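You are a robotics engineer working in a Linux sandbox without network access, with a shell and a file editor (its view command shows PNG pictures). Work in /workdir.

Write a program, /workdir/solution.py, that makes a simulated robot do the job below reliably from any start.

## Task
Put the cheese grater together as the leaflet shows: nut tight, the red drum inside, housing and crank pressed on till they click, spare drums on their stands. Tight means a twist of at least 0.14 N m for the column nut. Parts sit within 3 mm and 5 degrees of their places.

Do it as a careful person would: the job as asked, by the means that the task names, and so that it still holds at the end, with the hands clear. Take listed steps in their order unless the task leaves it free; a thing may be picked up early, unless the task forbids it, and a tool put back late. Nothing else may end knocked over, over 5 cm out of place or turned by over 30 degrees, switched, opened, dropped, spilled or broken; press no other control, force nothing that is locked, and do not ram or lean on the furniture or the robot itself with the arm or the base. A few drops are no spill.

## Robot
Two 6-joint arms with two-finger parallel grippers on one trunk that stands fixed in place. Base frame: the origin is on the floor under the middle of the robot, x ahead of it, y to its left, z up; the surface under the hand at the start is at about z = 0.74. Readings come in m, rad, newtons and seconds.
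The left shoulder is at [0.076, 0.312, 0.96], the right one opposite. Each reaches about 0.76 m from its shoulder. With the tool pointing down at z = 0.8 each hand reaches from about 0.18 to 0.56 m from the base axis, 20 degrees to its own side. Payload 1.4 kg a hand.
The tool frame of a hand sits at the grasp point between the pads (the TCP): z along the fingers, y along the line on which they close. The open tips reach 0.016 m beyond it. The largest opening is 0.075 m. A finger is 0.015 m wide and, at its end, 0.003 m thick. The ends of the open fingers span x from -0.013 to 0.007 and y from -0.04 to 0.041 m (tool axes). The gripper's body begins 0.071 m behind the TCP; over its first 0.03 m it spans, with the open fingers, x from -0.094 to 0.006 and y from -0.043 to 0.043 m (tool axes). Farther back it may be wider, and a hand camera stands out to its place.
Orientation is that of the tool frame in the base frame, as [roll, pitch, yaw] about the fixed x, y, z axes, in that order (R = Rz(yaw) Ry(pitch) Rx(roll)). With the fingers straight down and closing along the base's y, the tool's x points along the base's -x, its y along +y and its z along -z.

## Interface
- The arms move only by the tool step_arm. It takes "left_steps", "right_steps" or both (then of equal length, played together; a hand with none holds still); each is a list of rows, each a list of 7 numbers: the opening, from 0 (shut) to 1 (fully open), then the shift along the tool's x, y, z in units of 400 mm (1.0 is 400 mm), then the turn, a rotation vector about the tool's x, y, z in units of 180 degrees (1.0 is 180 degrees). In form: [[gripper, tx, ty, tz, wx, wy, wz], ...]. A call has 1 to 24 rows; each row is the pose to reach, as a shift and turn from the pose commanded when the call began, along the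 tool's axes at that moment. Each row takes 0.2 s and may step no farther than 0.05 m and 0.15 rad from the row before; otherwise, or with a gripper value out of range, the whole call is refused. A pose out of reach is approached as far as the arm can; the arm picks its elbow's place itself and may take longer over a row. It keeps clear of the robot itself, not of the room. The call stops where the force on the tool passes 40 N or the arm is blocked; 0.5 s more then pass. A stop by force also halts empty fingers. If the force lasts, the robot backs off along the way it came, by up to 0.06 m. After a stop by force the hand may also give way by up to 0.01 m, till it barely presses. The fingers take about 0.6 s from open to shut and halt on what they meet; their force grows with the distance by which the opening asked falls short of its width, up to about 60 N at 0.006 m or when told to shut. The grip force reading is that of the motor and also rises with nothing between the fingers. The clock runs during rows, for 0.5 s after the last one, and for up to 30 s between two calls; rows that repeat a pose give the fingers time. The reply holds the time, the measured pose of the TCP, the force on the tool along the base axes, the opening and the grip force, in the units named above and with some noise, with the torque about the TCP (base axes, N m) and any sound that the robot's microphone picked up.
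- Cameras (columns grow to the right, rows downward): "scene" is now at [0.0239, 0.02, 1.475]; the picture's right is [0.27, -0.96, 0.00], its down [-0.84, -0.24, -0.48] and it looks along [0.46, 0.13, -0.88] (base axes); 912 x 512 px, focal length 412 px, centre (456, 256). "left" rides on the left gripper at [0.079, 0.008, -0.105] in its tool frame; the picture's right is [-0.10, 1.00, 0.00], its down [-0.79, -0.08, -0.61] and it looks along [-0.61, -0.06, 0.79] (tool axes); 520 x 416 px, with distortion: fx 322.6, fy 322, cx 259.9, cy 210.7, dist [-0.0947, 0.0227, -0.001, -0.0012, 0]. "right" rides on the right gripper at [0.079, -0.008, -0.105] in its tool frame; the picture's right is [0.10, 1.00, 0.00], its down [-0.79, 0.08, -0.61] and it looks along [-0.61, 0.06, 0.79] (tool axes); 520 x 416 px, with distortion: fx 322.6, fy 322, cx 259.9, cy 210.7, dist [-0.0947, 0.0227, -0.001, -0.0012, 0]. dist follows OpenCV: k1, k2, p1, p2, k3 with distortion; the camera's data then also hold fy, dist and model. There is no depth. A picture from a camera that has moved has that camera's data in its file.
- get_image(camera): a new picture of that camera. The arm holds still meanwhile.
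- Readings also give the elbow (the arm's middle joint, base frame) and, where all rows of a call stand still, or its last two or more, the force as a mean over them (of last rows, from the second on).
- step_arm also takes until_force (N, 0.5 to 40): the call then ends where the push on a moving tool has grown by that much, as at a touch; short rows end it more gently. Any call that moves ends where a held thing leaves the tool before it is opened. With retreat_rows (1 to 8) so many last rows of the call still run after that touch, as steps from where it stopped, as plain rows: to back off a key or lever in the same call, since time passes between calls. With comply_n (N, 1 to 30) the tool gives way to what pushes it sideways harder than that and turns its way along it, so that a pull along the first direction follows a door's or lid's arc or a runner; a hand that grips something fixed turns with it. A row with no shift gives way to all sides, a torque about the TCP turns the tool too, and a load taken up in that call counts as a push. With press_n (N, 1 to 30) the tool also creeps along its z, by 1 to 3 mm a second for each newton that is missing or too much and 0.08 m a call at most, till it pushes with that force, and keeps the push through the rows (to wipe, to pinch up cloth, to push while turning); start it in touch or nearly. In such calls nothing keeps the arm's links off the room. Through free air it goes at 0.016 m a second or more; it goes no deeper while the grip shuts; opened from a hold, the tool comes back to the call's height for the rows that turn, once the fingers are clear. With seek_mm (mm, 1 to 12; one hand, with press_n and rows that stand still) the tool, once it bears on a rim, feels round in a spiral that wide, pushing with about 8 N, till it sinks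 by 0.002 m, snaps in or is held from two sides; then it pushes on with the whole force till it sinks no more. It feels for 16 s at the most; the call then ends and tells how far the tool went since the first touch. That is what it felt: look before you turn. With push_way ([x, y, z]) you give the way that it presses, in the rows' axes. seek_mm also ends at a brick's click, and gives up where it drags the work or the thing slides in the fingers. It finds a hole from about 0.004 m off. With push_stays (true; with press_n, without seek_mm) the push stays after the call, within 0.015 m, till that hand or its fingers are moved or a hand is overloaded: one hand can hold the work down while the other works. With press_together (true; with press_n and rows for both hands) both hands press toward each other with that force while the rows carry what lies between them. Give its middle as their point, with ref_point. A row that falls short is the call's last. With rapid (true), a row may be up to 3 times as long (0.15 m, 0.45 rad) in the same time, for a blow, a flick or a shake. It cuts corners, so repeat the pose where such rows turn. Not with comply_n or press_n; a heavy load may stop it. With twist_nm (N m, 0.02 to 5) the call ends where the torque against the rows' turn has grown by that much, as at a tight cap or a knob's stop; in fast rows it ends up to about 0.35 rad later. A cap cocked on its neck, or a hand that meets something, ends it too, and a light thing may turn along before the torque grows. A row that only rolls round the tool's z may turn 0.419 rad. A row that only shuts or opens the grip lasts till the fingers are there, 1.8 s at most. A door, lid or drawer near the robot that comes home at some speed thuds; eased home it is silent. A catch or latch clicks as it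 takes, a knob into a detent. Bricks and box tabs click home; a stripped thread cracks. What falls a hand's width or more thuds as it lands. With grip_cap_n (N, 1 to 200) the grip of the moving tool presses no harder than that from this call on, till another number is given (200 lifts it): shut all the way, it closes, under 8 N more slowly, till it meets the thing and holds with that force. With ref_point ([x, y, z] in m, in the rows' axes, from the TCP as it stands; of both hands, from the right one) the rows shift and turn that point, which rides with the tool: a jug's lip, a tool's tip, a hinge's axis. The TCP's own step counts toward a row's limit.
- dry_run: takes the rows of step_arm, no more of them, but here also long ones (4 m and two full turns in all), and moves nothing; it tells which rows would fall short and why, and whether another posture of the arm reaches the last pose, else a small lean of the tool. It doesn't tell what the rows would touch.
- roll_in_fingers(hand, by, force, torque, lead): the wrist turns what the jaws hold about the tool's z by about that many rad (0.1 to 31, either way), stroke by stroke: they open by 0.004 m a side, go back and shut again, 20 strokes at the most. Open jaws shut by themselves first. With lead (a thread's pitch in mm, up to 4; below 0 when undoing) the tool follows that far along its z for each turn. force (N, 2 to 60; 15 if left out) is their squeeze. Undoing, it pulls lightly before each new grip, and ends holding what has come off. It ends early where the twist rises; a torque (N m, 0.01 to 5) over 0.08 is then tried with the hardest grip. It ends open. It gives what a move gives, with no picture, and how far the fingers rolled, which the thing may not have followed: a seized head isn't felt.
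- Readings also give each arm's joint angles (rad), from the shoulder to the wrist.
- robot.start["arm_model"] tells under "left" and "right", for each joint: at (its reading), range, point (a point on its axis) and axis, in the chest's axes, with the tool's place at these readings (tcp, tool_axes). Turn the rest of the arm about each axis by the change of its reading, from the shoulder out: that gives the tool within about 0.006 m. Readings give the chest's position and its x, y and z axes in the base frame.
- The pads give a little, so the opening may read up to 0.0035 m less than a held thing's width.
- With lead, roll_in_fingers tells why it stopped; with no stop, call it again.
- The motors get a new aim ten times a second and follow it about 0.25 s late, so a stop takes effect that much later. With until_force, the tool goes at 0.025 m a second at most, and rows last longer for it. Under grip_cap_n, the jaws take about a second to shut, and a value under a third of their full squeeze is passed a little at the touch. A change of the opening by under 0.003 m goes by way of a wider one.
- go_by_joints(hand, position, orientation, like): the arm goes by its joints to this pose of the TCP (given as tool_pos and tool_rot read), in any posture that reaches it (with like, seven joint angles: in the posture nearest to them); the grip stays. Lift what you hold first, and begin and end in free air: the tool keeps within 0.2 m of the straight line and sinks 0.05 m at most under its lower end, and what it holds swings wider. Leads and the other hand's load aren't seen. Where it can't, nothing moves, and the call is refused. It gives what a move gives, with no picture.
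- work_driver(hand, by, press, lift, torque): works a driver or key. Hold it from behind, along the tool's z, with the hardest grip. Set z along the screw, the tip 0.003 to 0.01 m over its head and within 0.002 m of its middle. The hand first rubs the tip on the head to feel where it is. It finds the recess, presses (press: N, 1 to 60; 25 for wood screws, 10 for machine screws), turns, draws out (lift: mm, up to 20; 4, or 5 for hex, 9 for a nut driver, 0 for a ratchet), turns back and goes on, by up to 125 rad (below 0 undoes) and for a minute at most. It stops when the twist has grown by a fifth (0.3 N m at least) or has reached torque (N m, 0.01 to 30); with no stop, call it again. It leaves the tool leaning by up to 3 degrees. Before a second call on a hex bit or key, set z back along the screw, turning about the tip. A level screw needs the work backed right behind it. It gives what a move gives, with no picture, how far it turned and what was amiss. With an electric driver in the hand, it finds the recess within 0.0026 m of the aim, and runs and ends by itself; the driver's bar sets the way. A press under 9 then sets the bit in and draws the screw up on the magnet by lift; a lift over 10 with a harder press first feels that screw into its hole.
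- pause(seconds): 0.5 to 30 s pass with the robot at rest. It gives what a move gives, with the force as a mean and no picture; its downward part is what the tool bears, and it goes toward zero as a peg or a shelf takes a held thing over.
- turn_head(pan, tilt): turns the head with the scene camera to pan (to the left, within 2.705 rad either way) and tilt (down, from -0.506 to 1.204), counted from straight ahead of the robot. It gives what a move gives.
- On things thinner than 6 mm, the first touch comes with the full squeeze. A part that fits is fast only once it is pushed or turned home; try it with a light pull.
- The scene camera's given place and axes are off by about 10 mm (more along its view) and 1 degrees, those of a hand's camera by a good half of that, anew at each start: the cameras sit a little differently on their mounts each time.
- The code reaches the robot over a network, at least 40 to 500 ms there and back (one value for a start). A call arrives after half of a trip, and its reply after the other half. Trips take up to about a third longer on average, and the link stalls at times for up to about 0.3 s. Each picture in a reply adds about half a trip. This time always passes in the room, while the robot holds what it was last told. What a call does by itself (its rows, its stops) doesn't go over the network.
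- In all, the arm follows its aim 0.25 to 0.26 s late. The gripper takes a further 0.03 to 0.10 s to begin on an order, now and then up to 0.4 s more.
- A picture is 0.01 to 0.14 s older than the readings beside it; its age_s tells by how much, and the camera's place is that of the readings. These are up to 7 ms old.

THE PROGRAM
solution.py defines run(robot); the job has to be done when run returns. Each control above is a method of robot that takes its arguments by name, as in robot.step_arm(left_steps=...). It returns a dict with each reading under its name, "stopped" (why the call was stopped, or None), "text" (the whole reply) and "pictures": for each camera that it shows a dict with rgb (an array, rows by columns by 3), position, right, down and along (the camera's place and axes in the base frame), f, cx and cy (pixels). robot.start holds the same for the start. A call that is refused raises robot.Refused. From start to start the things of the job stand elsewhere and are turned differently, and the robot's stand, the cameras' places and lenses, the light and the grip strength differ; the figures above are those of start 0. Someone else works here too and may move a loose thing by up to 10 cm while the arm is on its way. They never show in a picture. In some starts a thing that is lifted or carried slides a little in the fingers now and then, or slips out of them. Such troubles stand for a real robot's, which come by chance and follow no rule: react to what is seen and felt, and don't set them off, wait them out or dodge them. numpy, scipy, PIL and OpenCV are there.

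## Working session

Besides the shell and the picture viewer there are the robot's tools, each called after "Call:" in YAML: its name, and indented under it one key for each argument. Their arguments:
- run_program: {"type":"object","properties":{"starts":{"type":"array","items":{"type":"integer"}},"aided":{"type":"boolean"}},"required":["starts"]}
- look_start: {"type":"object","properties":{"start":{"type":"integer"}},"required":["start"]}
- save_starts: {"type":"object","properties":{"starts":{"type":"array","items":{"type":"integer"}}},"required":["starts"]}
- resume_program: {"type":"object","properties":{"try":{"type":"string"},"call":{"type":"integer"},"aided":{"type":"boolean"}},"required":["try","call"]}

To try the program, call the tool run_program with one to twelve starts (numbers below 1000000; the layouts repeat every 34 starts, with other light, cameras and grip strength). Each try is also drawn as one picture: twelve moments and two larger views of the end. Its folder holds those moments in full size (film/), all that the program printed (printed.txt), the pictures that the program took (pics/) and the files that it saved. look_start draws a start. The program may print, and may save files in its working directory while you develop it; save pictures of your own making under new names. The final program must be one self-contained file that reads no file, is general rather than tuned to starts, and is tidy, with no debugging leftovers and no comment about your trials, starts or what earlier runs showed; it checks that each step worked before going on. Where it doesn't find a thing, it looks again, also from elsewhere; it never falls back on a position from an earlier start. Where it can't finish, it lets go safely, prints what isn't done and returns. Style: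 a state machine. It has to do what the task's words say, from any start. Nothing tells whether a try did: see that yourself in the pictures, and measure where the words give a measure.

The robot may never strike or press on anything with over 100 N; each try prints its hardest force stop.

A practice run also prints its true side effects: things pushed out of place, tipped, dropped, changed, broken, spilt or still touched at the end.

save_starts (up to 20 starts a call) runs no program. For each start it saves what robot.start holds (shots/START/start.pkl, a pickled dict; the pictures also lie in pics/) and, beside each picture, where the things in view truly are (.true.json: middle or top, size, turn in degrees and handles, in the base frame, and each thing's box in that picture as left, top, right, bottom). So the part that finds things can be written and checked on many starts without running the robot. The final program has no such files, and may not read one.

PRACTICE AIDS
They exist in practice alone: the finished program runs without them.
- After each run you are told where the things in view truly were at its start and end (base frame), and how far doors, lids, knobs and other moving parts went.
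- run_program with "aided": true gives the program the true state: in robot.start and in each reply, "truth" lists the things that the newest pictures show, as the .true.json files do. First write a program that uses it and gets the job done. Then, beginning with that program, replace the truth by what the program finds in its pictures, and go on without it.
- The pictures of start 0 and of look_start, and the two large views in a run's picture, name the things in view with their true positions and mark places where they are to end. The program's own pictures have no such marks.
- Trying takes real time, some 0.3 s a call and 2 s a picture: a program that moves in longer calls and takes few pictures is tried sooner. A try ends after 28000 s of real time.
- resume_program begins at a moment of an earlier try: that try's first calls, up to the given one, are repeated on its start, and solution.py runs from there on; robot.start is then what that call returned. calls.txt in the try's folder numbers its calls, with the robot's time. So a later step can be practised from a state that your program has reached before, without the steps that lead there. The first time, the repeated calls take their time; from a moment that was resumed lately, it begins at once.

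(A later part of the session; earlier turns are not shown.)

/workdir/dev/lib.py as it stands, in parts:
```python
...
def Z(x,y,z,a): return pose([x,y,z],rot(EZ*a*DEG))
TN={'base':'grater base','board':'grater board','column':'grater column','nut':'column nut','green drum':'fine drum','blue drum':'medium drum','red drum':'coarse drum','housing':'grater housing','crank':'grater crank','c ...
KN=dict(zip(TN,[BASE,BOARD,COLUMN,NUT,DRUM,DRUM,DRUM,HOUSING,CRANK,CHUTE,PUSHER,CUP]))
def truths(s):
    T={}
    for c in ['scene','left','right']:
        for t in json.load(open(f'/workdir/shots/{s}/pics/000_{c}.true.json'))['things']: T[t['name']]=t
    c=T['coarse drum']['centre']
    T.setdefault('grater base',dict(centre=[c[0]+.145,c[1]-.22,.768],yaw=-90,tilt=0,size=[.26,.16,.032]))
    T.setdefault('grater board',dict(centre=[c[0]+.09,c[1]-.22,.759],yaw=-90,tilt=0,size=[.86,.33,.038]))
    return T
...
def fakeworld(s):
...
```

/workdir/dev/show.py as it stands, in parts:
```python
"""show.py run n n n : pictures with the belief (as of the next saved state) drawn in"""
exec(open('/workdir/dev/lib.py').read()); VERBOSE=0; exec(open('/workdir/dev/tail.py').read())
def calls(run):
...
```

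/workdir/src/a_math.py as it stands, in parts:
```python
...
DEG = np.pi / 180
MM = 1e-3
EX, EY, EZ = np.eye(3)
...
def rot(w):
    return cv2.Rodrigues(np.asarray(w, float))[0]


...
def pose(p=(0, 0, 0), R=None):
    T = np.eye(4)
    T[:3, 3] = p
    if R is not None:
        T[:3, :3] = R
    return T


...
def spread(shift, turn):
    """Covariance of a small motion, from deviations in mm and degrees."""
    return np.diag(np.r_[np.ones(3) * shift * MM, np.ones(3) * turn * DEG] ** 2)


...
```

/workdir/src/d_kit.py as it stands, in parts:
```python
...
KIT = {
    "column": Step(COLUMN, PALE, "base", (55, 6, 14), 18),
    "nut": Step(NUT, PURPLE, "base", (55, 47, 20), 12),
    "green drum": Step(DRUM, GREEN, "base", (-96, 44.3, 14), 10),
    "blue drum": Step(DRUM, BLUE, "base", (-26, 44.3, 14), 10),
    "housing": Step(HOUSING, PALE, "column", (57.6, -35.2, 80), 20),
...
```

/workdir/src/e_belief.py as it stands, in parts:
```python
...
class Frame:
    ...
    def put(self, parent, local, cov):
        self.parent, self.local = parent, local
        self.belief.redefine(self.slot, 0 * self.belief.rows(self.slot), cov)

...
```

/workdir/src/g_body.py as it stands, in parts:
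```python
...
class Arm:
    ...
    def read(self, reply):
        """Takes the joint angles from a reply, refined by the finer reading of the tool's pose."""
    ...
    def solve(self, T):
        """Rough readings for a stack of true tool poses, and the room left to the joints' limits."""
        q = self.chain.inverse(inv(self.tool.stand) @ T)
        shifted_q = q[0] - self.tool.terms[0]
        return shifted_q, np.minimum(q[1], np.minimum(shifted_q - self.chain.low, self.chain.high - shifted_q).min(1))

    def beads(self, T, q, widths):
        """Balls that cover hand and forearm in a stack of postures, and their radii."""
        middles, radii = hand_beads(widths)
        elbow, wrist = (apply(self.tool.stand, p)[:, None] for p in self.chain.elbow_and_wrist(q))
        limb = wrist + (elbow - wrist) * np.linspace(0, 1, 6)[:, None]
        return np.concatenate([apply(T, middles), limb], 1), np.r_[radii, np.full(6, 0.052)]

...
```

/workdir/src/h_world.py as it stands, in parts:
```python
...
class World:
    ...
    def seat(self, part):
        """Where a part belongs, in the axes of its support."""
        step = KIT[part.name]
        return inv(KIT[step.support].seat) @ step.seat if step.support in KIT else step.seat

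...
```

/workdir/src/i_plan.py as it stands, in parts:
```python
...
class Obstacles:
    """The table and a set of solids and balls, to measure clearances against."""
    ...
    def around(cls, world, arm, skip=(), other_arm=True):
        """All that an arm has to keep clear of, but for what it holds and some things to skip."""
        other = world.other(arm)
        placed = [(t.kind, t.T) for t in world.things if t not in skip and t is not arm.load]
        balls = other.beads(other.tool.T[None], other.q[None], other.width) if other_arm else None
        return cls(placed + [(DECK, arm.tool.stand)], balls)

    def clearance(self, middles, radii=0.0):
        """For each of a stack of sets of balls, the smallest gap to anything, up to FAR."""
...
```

View /workdir/v/a.png

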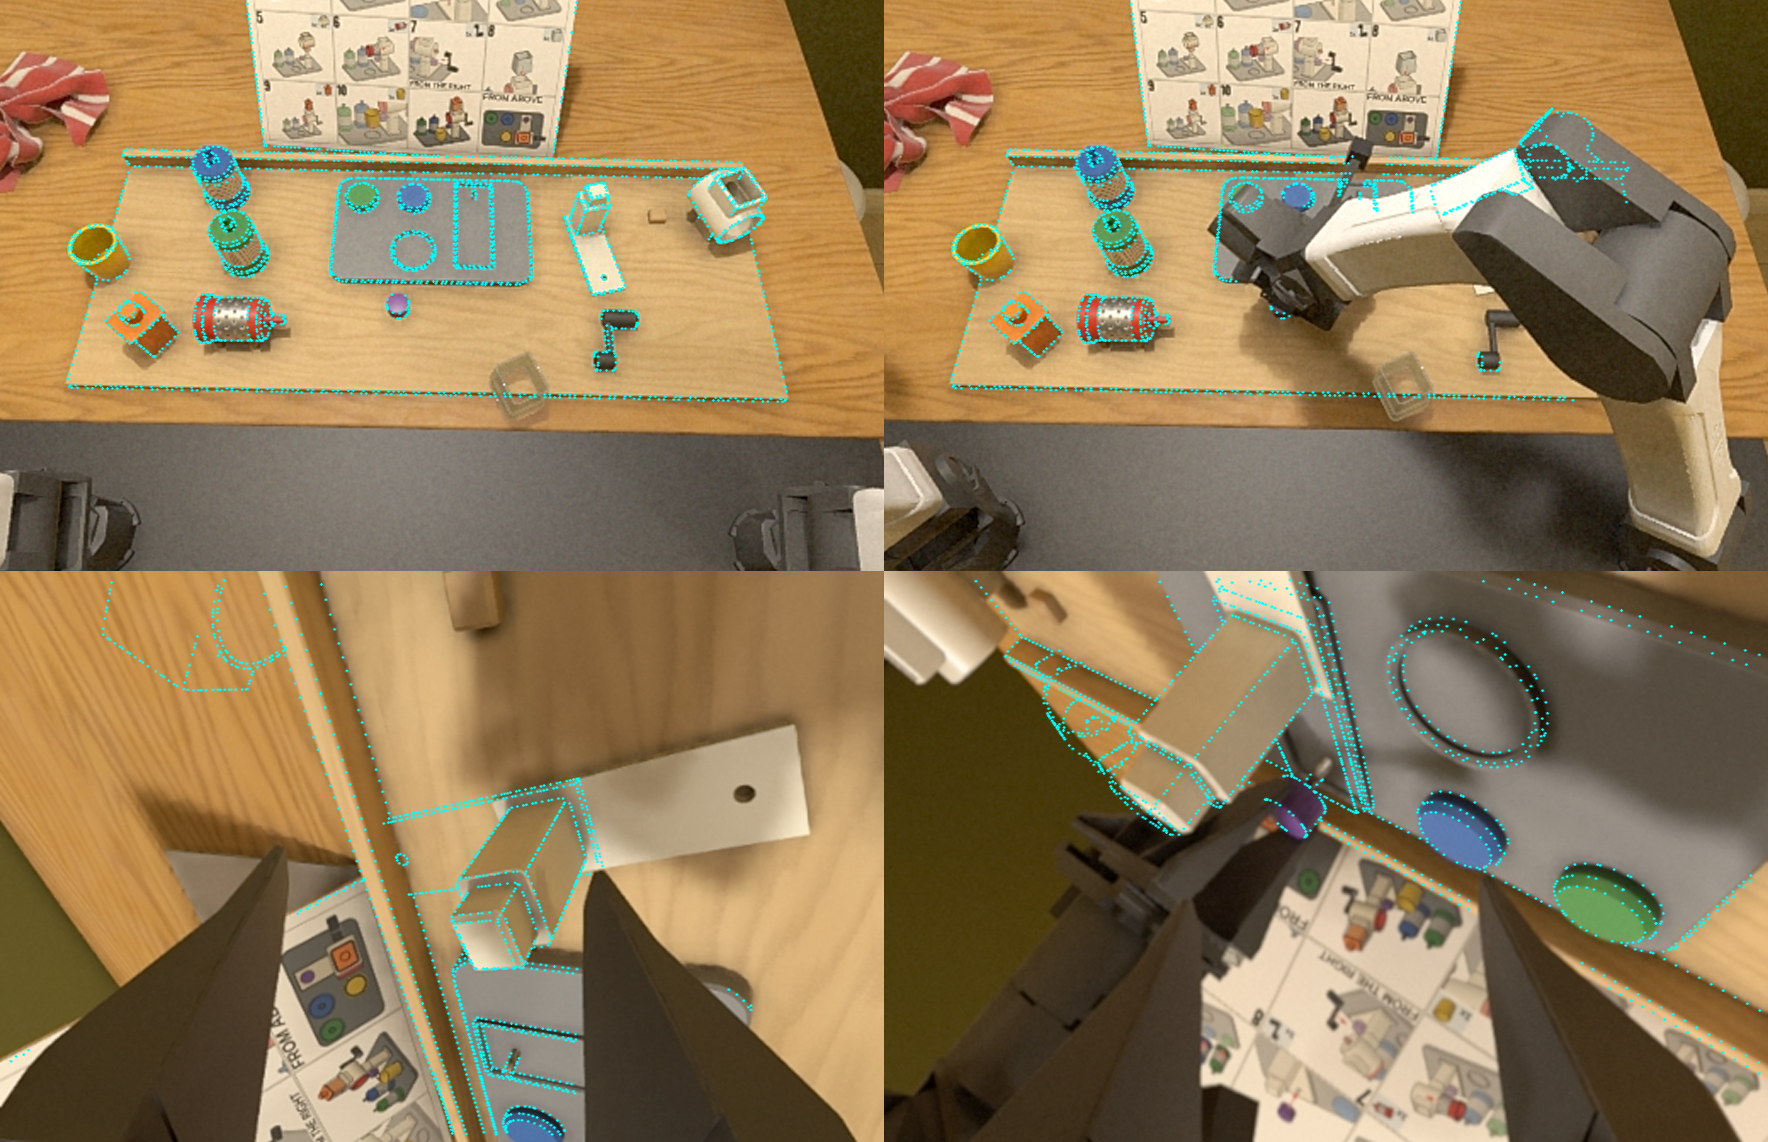

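```bash
cd /workdir; cat > /tmp/a.py <<'E'
exec(open('dev/lib.py').read())
import collections
B=collections.defaultdict(list)
for s in range(34): c=truths(s)['grater base']['centre']; B[(round(c[0],2),round(c[1],2))].append(s)
print(sorted(B.items()))
for s in (9,0,29,11):
    W=fakeworld(s); col=W.parts['column']; col.put(None,W.base.T@W.seat(col),spread(0,0)); N=W.base.T@KIT['nut'].seat
    for p in W.parts.values(): p.known=p is col
    print(s,N[:3,3])
    for tilt in range(10,71,10):
        o='%2d '%tilt
        for a in W.arms:
          ob=Obstacles.around(W,a,other_arm=False)
          for flip in (0,1):
            T=np.array([pose(N[:3,3]+11*MM*EZ,rot(EZ*y*DEG)@rot(EY*(180-tilt)*DEG)@rot(EZ*np.pi*flip))@pose([.0012,0,-.010]) for y in range(-110,111,10)])
            q,room=a.solve(T); c=ob.clearance(*a.beads(T,q,.038))
            o+=''.join('.' if r<.03 else 'x' if k<0 else '#' for r,k in zip(room,c))+' | '
        print(o)
E
python3 /tmp/a.py
```

```text
[((0.4, -0.09), [8]), ((0.4, 0.06), [16]), ((0.4, 0.11), [4, 23]), ((0.45, -0.09), [1, 19, 21]), ((0.45, -0.04), [20, 22]), ((0.45, 0.01), [3, 5, 10, 14, 15]), ((0.45, 0.06), [31]), ((0.45, 0.11), [30, 33]), ((0.5, -0.04), [25, 26]), ((0.5, 0.01), [17]), ((0.5, 0.06), [7, 12]), ((0.5, 0.11), [6, 28]), ((0.55, -0.04), [11, 18]), ((0.55, 0.01), [13, 24, 29, 32]), ((0.55, 0.06), [27]), ((0.55, 0.11), [0, 2]), ((0.6, 0.01), [9])]
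9 [ 0.65 -0.04  0.77]
10 ....................... | ....................... | ....................... | ....................... | 
20 ....................... | ....................... | ....................... | ....................... | 
30 ....................... | ....................... | ....................... | ....................... | 
40 ....................... | ....................... | ...........xxxxxx...... | ....................... | 
50 ......xxxxx............ | ....................... | .........xxxxxxxx#..... | ....................... | 
60 ....xxxxxxxxx.......... | ....................... | ........xxxxxxxxxxx.... | ....................... | 
70 ....xxxxxxxxx.......... | ....................... | ........xxxxxxxxxxxx... | ....................... | 
0 [0.6  0.06 0.77]
10 ....................... | ....................... | ....................... | ....................... | 
20 ....................... | ....................... | ....................... | ....................... | 
30 .....#xx#####.......... | ...#................... | ....................... | ....................... | 
40 ...##xxxxxxxxxx........ | ...............x....... | ............xxxxx...... | ....................... | 
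50 ...x##xxxxxxxxxx....... | ...............x....... | ..........xxxxxxx##.... | ....................... | 
60 ..xxxxxxxxxxxxxx....... | ..x............x....... | ..........xxxxxxxxxx... | ....................... | 
70 ..xxxxxxxxxxxxxx....... | ..x............x....... | .........xxxxxxxxxxxx.. | ....................... | 
29 [ 0.6  -0.04  0.77]
10 ....................... | ....................... | ....................... | ....................... | 
20 ....................... | ....................... | ....................... | ....................... | 
30 ....................... | ....................... | ..........#####xx#..... | ....................... | 
40 .....xxxxxx............ | ....................... | ........xxxxxxxxxx##... | ....................... | 
50 ...x##xxxxxxx.......... | ....................... | ........xxxxxxxxx###... | ....................... | 
60 ...xxxxxxxxxxx......... | ....................... | .......xxxxxxxxxxxxxx.. | ....................x.. | 
70 ..xxxxxxxxxxxx......... | ....................... | .......xxxxxxxxxxxxxx.. | .......x............x.. | 
11 [ 0.6  -0.09  0.77]
10 ....................... | ....................... | ....................... | ....................... | 
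20 ....................... | ....................... | ....................... | .......x...........#... | 
30 ....................... | ....................... | ........#######xx##.... | .......x...........#... | 
40 ....................... | ....................... | .......xxxxxxxxxxx##... | .......x...........#... | 
50 ....##xxxxx............ | ....................... | .......xxxxxxxxxx###... | .......x...........x... | 
60 ...xxxxxxxxx........... | ....................... | .......xxxxxxxxxxxxxx.. | .......x............... | 
70 ...xxxxxxxxxx.......... | ....................... | .......xxxxxxxxxxxxxx.. | ....................... | 
```

```bash
cd /workdir; wc src/*.py dev/*.py; cat src/a_math.py src/b_shape.py
```

```text
   188    900   6599 src/a_math.py
   133    937   7062 src/b_shape.py
   160   1145   8257 src/c_view.py
   140   1256   8100 src/d_kit.py
   167    821   6799 src/e_belief.py
   134    813   6767 src/f_track.py
    95    689   5123 src/g_body.py
   234   1468  12882 src/h_world.py
   283   1815  14770 src/i_plan.py
   121    718   5883 src/j_move.py
    62    309   2849 src/k_eyes.py
   127    665   6242 src/l_skill.py
    72    207   2636 src/m_job.py
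    28    106   1735 dev/e1.py
    11     41    780 dev/e2.py
    17     53    849 dev/e3.py
    10     30    380 dev/ed.py
    25     87   1502 dev/fr.py
    47     83   3672 dev/geo.py
    16     35    633 dev/k0.py
    46    151   2846 dev/lib.py
     8     30    437 dev/mk.py
    13     61    730 dev/mont.py
   146    512   8034 dev/sfm.py
    32    166   2112 dev/show.py
     6     19    354 dev/st.py
    13     22    605 dev/t1.py
    36    153   2810 dev/t10.py
    10     37    689 dev/t11.py
    18     62   1022 dev/t12.py
    15     40    859 dev/t2.py
    11     37    477 dev/t3.py
     8     25    322 dev/t4.py
    34    125   2521 dev/t5.py
     6     19    420 dev/t6.py
    11     32    697 dev/t7.py
    20     62   1608 dev/t8.py
    50    157   3348 dev/t9.py
    14     57    697 dev/tab.py
    82    331   4577 dev/tail.py
    28     73   1397 dev/x0.py
    53    177   3084 dev/x1.py
    49    174   2821 dev/x2.py
  2779  14700 145987 total
from itertools import product

import cv2
import numpy as np
from scipy.linalg import block_diag
from scipy.spatial import cKDTree
from scipy.spatial.transform import Rotation

DEG = np.pi / 180
MM = 1e-3
EX, EY, EZ = np.eye(3)
HANDS = ("left", "right")


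# ----------------------------------------------------------------------------
# Rigid motions
# ----------------------------------------------------------------------------

def unit(v):
    v = np.asarray(v, float)
    return v / (np.linalg.norm(v, axis=-1, keepdims=True) + 1e-12)


def norm(v):
    return float(np.linalg.norm(v))


def rot(w):
    return cv2.Rodrigues(np.asarray(w, float))[0]


def rotvec(R):
    return Rotation.from_matrix(R[:3, :3]).as_rotvec()


def pose(p=(0, 0, 0), R=None):
    T = np.eye(4)
    T[:3, 3] = p
    if R is not None:
        T[:3, :3] = R
    return T


def inv(T):
    return pose(-T[:3, :3].T @ T[:3, 3], T[:3, :3].T)


def apply(T, pts):
    if T.ndim == 3:
        return pts @ T[:, :3, :3].transpose(0, 2, 1) + T[:, None, :3, 3]
    return np.asarray(pts, float) @ T[:3, :3].T + T[:3, 3]


def shifted(T, d):
    T = T.copy()
    T[..., :3, 3] += d
    return T


def turned(T, w, about):
    R = rot(w)
    return pose(about + R @ (T[:3, 3] - about), R @ T[:3, :3])


def gap(A, B):
    """Shift and turn, in the common frame, that lead from pose A to pose B."""
    return np.r_[B[:3, 3] - A[:3, 3], rotvec(B[:3, :3] @ A[:3, :3].T)]


def nudged(T, d):
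    return pose(T[:3, 3] + d[:3], rot(d[3:]) @ T[:3, :3])


def carry(d):
    """Maps a small motion about one point to the same motion about a point that lies d away."""
    A = np.eye(6)
    A[:3, 3:] = [[0, d[2], -d[1]], [-d[2], 0, d[0]], [d[1], -d[0], 0]]
    return A


def both(R):
    """Applies a rotation to the shift and to the turn of a small motion."""
    A = np.zeros((6, 6))
    A[:3, :3] = A[3:, 3:] = R[:3, :3]
    return A


def spread(shift, turn):
    """Covariance of a small motion, from deviations in mm and degrees."""
    return np.diag(np.r_[np.ones(3) * shift * MM, np.ones(3) * turn * DEG] ** 2)


def ramp(x, zero, one):
    return np.clip((x - zero) / (one - zero), 0, 1)


def wrap(a):
    return (a + np.pi) % (2 * np.pi) - np.pi


def frame_z(z, x_hint=None):
    """A rotation whose third column is z and whose first is near x_hint."""
    z = unit(z)
    if x_hint is None:
        x_hint = EX if abs(z[0]) < 0.9 else EY
    y = unit(np.cross(z, x_hint))
    return np.column_stack([np.cross(y, z), y, z])


# ----------------------------------------------------------------------------
# Arm kinematics
# ----------------------------------------------------------------------------

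class Chain:
    """Forward and closed-form inverse kinematics of one arm, from its arm_model."""

    USED = [0, 1, 3, 4, 5, 6]

    def __init__(self, model, chest):
        back = pose(chest)
        points, axes = [], []
        for i in self.USED:
            a, p = unit(model["axis"][i]), np.array(model["point"][i])
            points.append(apply(back, p))
            axes.append(np.round(back[:3, :3] @ a))
            back = back @ turned(np.eye(4), -a * model["at"][i], p)
        self.points, self.axes = np.array(points), np.array(axes)
        self.home = back @ pose(model["tcp"], np.array(model["tool_axes"]).T)
        self.home[:3, :3] = np.round(self.home[:3, :3])
        self.low, self.high = np.array(model["range"])[self.USED].T
        p = self.points
        wrist = np.array([p[5][0], p[0][1], p[5][2]])
        self.wrist_in_tool = apply(inv(self.home), wrist)
        self.upper, self.fore = norm(p[2] - p[1]), norm(p[3] - p[2])
        self.crook = np.arctan2(p[3][0] - p[2][0], p[3][2] - p[2][2])
        self.neck = wrist[2] - p[3][2]
        self.sign = self.axes[0][2]

    def links(self, q):
        T, out = np.eye(4), []
        for a, p, angle in zip(self.axes, self.points, q):
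            R = rot(a * angle)
            T = T @ pose(p - R @ p, R)
            out.append(T)
        return out

    def forward(self, q):
        return self.links(q)[-1] @ self.home

    def elbow_and_wrist(self, q):
        """Places of the third and fourth joints for a stack of joint angles."""
        out = np.column_stack([np.cos(q[:, 0]), self.sign * np.sin(q[:, 0]), 0 * q[:, 0]])
        lean, slope = q[:, 1:2], q[:, 1:2] + q[:, 2:3] + self.crook
        shoulder = self.points[1] + (self.points[1, 0] - self.points[0, 0]) * (out - EX)
        elbow = shoulder + self.upper * (np.sin(lean) * out + np.cos(lean) * EZ)
        return elbow, elbow + self.fore * (np.sin(slope) * out + np.cos(slope) * EZ)

    def jacobian(self, q):
        """Shift of the TCP and turn of the tool, in the base frame, per joint angle."""
        links = self.links(q)
        tcp = (links[-1] @ self.home)[:3, 3]
        axes = np.array([T[:3, :3] @ a for T, a in zip(links, self.axes)])
        points = np.array([apply(T, p) for T, p in zip(links, self.points)])
        return np.vstack([np.cross(axes, tcp - points).T, axes.T])

    def inverse(self, T):
        """Joint angles for a stack of tool poses, and the room (rad) left to the nearest limit."""
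        T = np.asarray(T).reshape(-1, 4, 4)
        p = self.points
        w = T[:, :3, :3] @ self.wrist_in_tool + T[:, :3, 3]
        yaw = np.arctan2(w[:, 1] - p[0][1], w[:, 0] - p[0][0])
        c, s = np.cos(yaw), np.sin(yaw)
        x, z = T[:, :3, 0], T[:, :3, 2]
        z_out, z_side = c * z[:, 0] + s * z[:, 1], c * z[:, 1] - s * z[:, 0]
        pitch = np.arctan2(z_out, z[:, 2]) % (2 * np.pi)
        out = np.hypot(w[:, 0] - p[0][0], w[:, 1] - p[0][1]) - (p[1][0] - p[0][0]) - self.neck * np.sin(pitch)
        up = w[:, 2] - p[1][2] - self.neck * np.cos(pitch)
        cos_bend = (out ** 2 + up ** 2 - self.upper ** 2 - self.fore ** 2) / (2 * self.upper * self.fore)
        bend = np.arccos(np.clip(cos_bend, -1, 1))
        lean = np.arctan2(out, up) - np.arctan2(self.fore * np.sin(bend), self.upper + self.fore * np.cos(bend))
        x_unrolled = np.column_stack([c * np.cos(pitch), s * np.cos(pitch), -np.sin(pitch)])
        roll = np.arctan2((np.cross(x_unrolled, x) * z).sum(1), (x_unrolled * x).sum(1))
        elbow = bend - self.crook
        q = np.column_stack([self.sign * yaw, lean, elbow, wrap(pitch - lean - elbow),
                             np.arccos(np.clip(self.sign * z_side, -1, 1)), self.sign * roll])
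        room = np.minimum(q - self.low, self.high - q).min(1)
        stretch = np.where(cos_bend < 1, bend, -np.sqrt(2 * np.abs(cos_bend - 1)))
        return q, np.minimum(room, 0.5 * (stretch - 0.2))


# ----------------------------------------------------------------------------
# Meshes and the edges that they show
# ----------------------------------------------------------------------------

def lathe(profile, at=(0, 0, 0), R=None, sides=32):
    """Rings of a turned surface; profile rows are (radius, height) in mm, solid on their left."""
    a = (np.arange(sides) + 0.5) * 2 * np.pi / sides
    rings = [np.column_stack([r * np.cos(a), r * np.sin(a), np.full(sides, z)]) for r, z in profile]
    return apply(pose(at, R), np.array(rings)) * MM, "sharp" if sides <= 8 else "round"


def loft(profile, at=(0, 0, 0), R=None):
    """Rings of a surface with rounded corners; rows are (half x, half y, corner radius, height)."""
    a = np.concatenate([(k + np.linspace(0, 1, 5)) * np.pi / 2 for k in range(4)])
    sx, sy = np.repeat([1, -1, -1, 1], 5), np.repeat([1, 1, -1, -1], 5)
    rings = [np.column_stack([sx * (hx - r) + r * np.cos(a), sy * (hy - r) + r * np.sin(a), np.full(20, z)])
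             for hx, hy, r, z in profile]
    return apply(pose(at, R), np.array(rings)) * MM, "boxy"


def block(hx, hy, r, z0, z1, at=(0, 0, 0), R=None):
    return loft([(0, 0, 0, z0), (hx, hy, r, z0), (hx, hy, r, z1), (0, 0, 0, z1)], at, R)


class Mesh:
    """Triangles of a thing, and points along every edge of it that can show in a picture."""

    def __init__(self, surfaces, spacing=1.5 * MM, clear=False):
        self.clear, self.spacing = clear, spacing
        vertices, triangles, edges = [], [], []
        for rings, kind in surfaces:
            n_rings, n = rings.shape[:2]
            index = sum(map(len, vertices)) + np.arange(n_rings * n).reshape(n_rings, n)
            vertices.append(rings.reshape(-1, 3))
            after, index_after = np.roll(rings, -1, 1), np.roll(index, -1, 1)
            normal = unit(np.cross(after[1:] - rings[:-1], rings[1:] - after[:-1]) / MM ** 2)
            triangles.append(np.stack([index[:-1], index_after[:-1], index_after[1:]], -1).reshape(-1, 3))
            triangles.append(np.stack([index[:-1], index_after[1:], index[1:]], -1).reshape(-1, 3))
            closed = np.allclose(rings[0], rings[-1])
            for i in range(n_rings - 1):
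                for k in range(n):
                    here = normal[i, k]
                    if i or closed:
                        below = normal[i - 1, k]
                        edges.append((index[i, k], index_after[i, k], here, below, here, below))
                    flanks = (np.zeros(3), np.zeros(3))
                    if kind == "sharp":
                        flanks = (here, normal[i, k - 1])
                    elif kind == "boxy" and k % 5 == 2 and norm(rings[i, k + 2] - rings[i, k - 2]) < 8 * MM:
                        flanks = (normal[i, k + 2], normal[i, k - 3])
                    if here @ normal[i, k - 1] < 0.9999:
                        edges.append((index[i, k], index[i + 1, k], here, normal[i, k - 1], *flanks))
        self.vertices = v = np.vstack(vertices)
        t = np.vstack(triangles)
        self.triangles = t[np.linalg.norm(np.cross(v[t[:, 1]] - v[t[:, 0]], v[t[:, 2]] - v[t[:, 0]]), axis=1) > 1e-8]
        self.middle = (v.min(0) + v.max(0)) / 2
        self.radius = np.linalg.norm(v - self.middle, axis=1).max()
        a, b = np.array([e[:2] for e in edges]).T
        length = np.linalg.norm(v[b] - v[a], axis=1)
        run = np.cumsum(length)
        along = np.arange(spacing / 2, run[-1], spacing)
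        e = np.searchsorted(run, along)
        self.ends, self.share = (a[e], b[e]), (1 - (run[e] - along) / length[e])[:, None]
        self.points = v[a[e]] + (v[b[e]] - v[a[e]]) * self.share
        self.tangents = unit(v[b[e]] - v[a[e]])
        self.flanks = np.array([edge[2:] for edge in edges], np.float32)[e]
        self.rank = (np.arange(len(e)) * 0.6180339887) % 1

    def skin(self, count):
        """Points strewn evenly over the surface, and its normals there."""
        rng = np.random.default_rng(0)
        corners = self.vertices[self.triangles]
        normals = np.cross(corners[:, 1] - corners[:, 0], corners[:, 2] - corners[:, 0])
        area = np.linalg.norm(normals, axis=1)
        i = rng.choice(len(area), count, p=area / area.sum())
        return np.einsum("nk,nkj->nj", rng.dirichlet(np.ones(3), count), corners[i]), normals[i] / area[i, None]

    def outline(self, eye, spacing):
        """Edge points that face an eye (own axes), and which of them lie on a silhouette."""
        i = np.flatnonzero(self.rank < self.spacing / spacing)
        facing = np.einsum("nkj,nj->nk", self.flanks[i], unit(eye - self.points[i]))
        rim = facing[:, 0] * facing[:, 1] < 0
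        keep = rim | (facing[:, 2:].min(1) > 0.05)
        return i[keep], rim[keep]

    def hides(self, T, pts, slack=0.8 * MM):
        """Which points (camera axes) lie behind this mesh, placed at T in the camera's axes."""
        hidden = np.zeros(len(pts), bool)
        middle, rays = apply(T, self.middle), unit(pts)
        far = np.linalg.norm(pts, axis=1)
        near = np.flatnonzero((middle @ middle - (rays @ middle) ** 2 < self.radius ** 2)
                              & (far > norm(middle) - self.radius))
        if self.clear or not len(near):
            return hidden
        a, b, c = apply(T, self.vertices)[self.triangles.T]
        bc = np.cross(b, c)
        det = (a * bc).sum(1)
        front = det < -1e-12
        a, b, c, det = a[front], b[front], c[front], det[front, None]
        probe = (pts[near] - slack * rays[near]).T.astype(np.float32)
        u, v, w = ((m / det).astype(np.float32) @ probe for m in (bc[front], np.cross(c, a), np.cross(a, b)))
        hidden[near] = ((u >= 0) & (v >= 0) & (w >= 0) & (u + v + w > 1)).any(0)
        return hidden


class Solid:
    """A prism with rounded corners, for clearances; sizes are given in mm."""

    def __init__(self, hx, hy, r, z0, z1, at=(0, 0, 0), R=None):
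        self.T = pose(np.array(at) * MM, R) @ pose([0, 0, (z0 + z1) / 2 * MM])
        self.half, self.r = np.array([hx - r, hy - r, (z1 - z0) / 2]) * MM, r * MM

    def samples(self):
        """Points on the rims of the prism and round its waist."""
        a = (np.arange(12) + 0.5) * np.pi / 6
        ring = np.column_stack([np.cos(a), np.sin(a)])
        ring = self.r * ring + np.clip(1.5 * ring, -1, 1) * self.half[:2]
        return apply(self.T, [(*xy, z * self.half[2]) for z in (-1, 0, 1) for xy in ring])

    def beside(self, pts):
        """Signed distance of points, given in the prism's own axes, from its outline in plan."""
        x, y = np.abs(pts[..., 0]) - self.half[0], np.abs(pts[..., 1]) - self.half[1]
        return np.sqrt(np.maximum(x, 0) ** 2 + np.maximum(y, 0) ** 2) + np.minimum(np.maximum(x, y), 0) - self.r

    def distance(self, pts):
        flat, z = self.beside(pts), np.abs(pts[..., 2]) - self.half[2]
        return np.sqrt(np.maximum(flat, 0) ** 2 + np.maximum(z, 0) ** 2) + np.minimum(np.maximum(flat, z), 0)


def rod(r, z0, z1, at=(0, 0, 0), R=None):
    return Solid(r, r, r, z0, z1, at, R)
```

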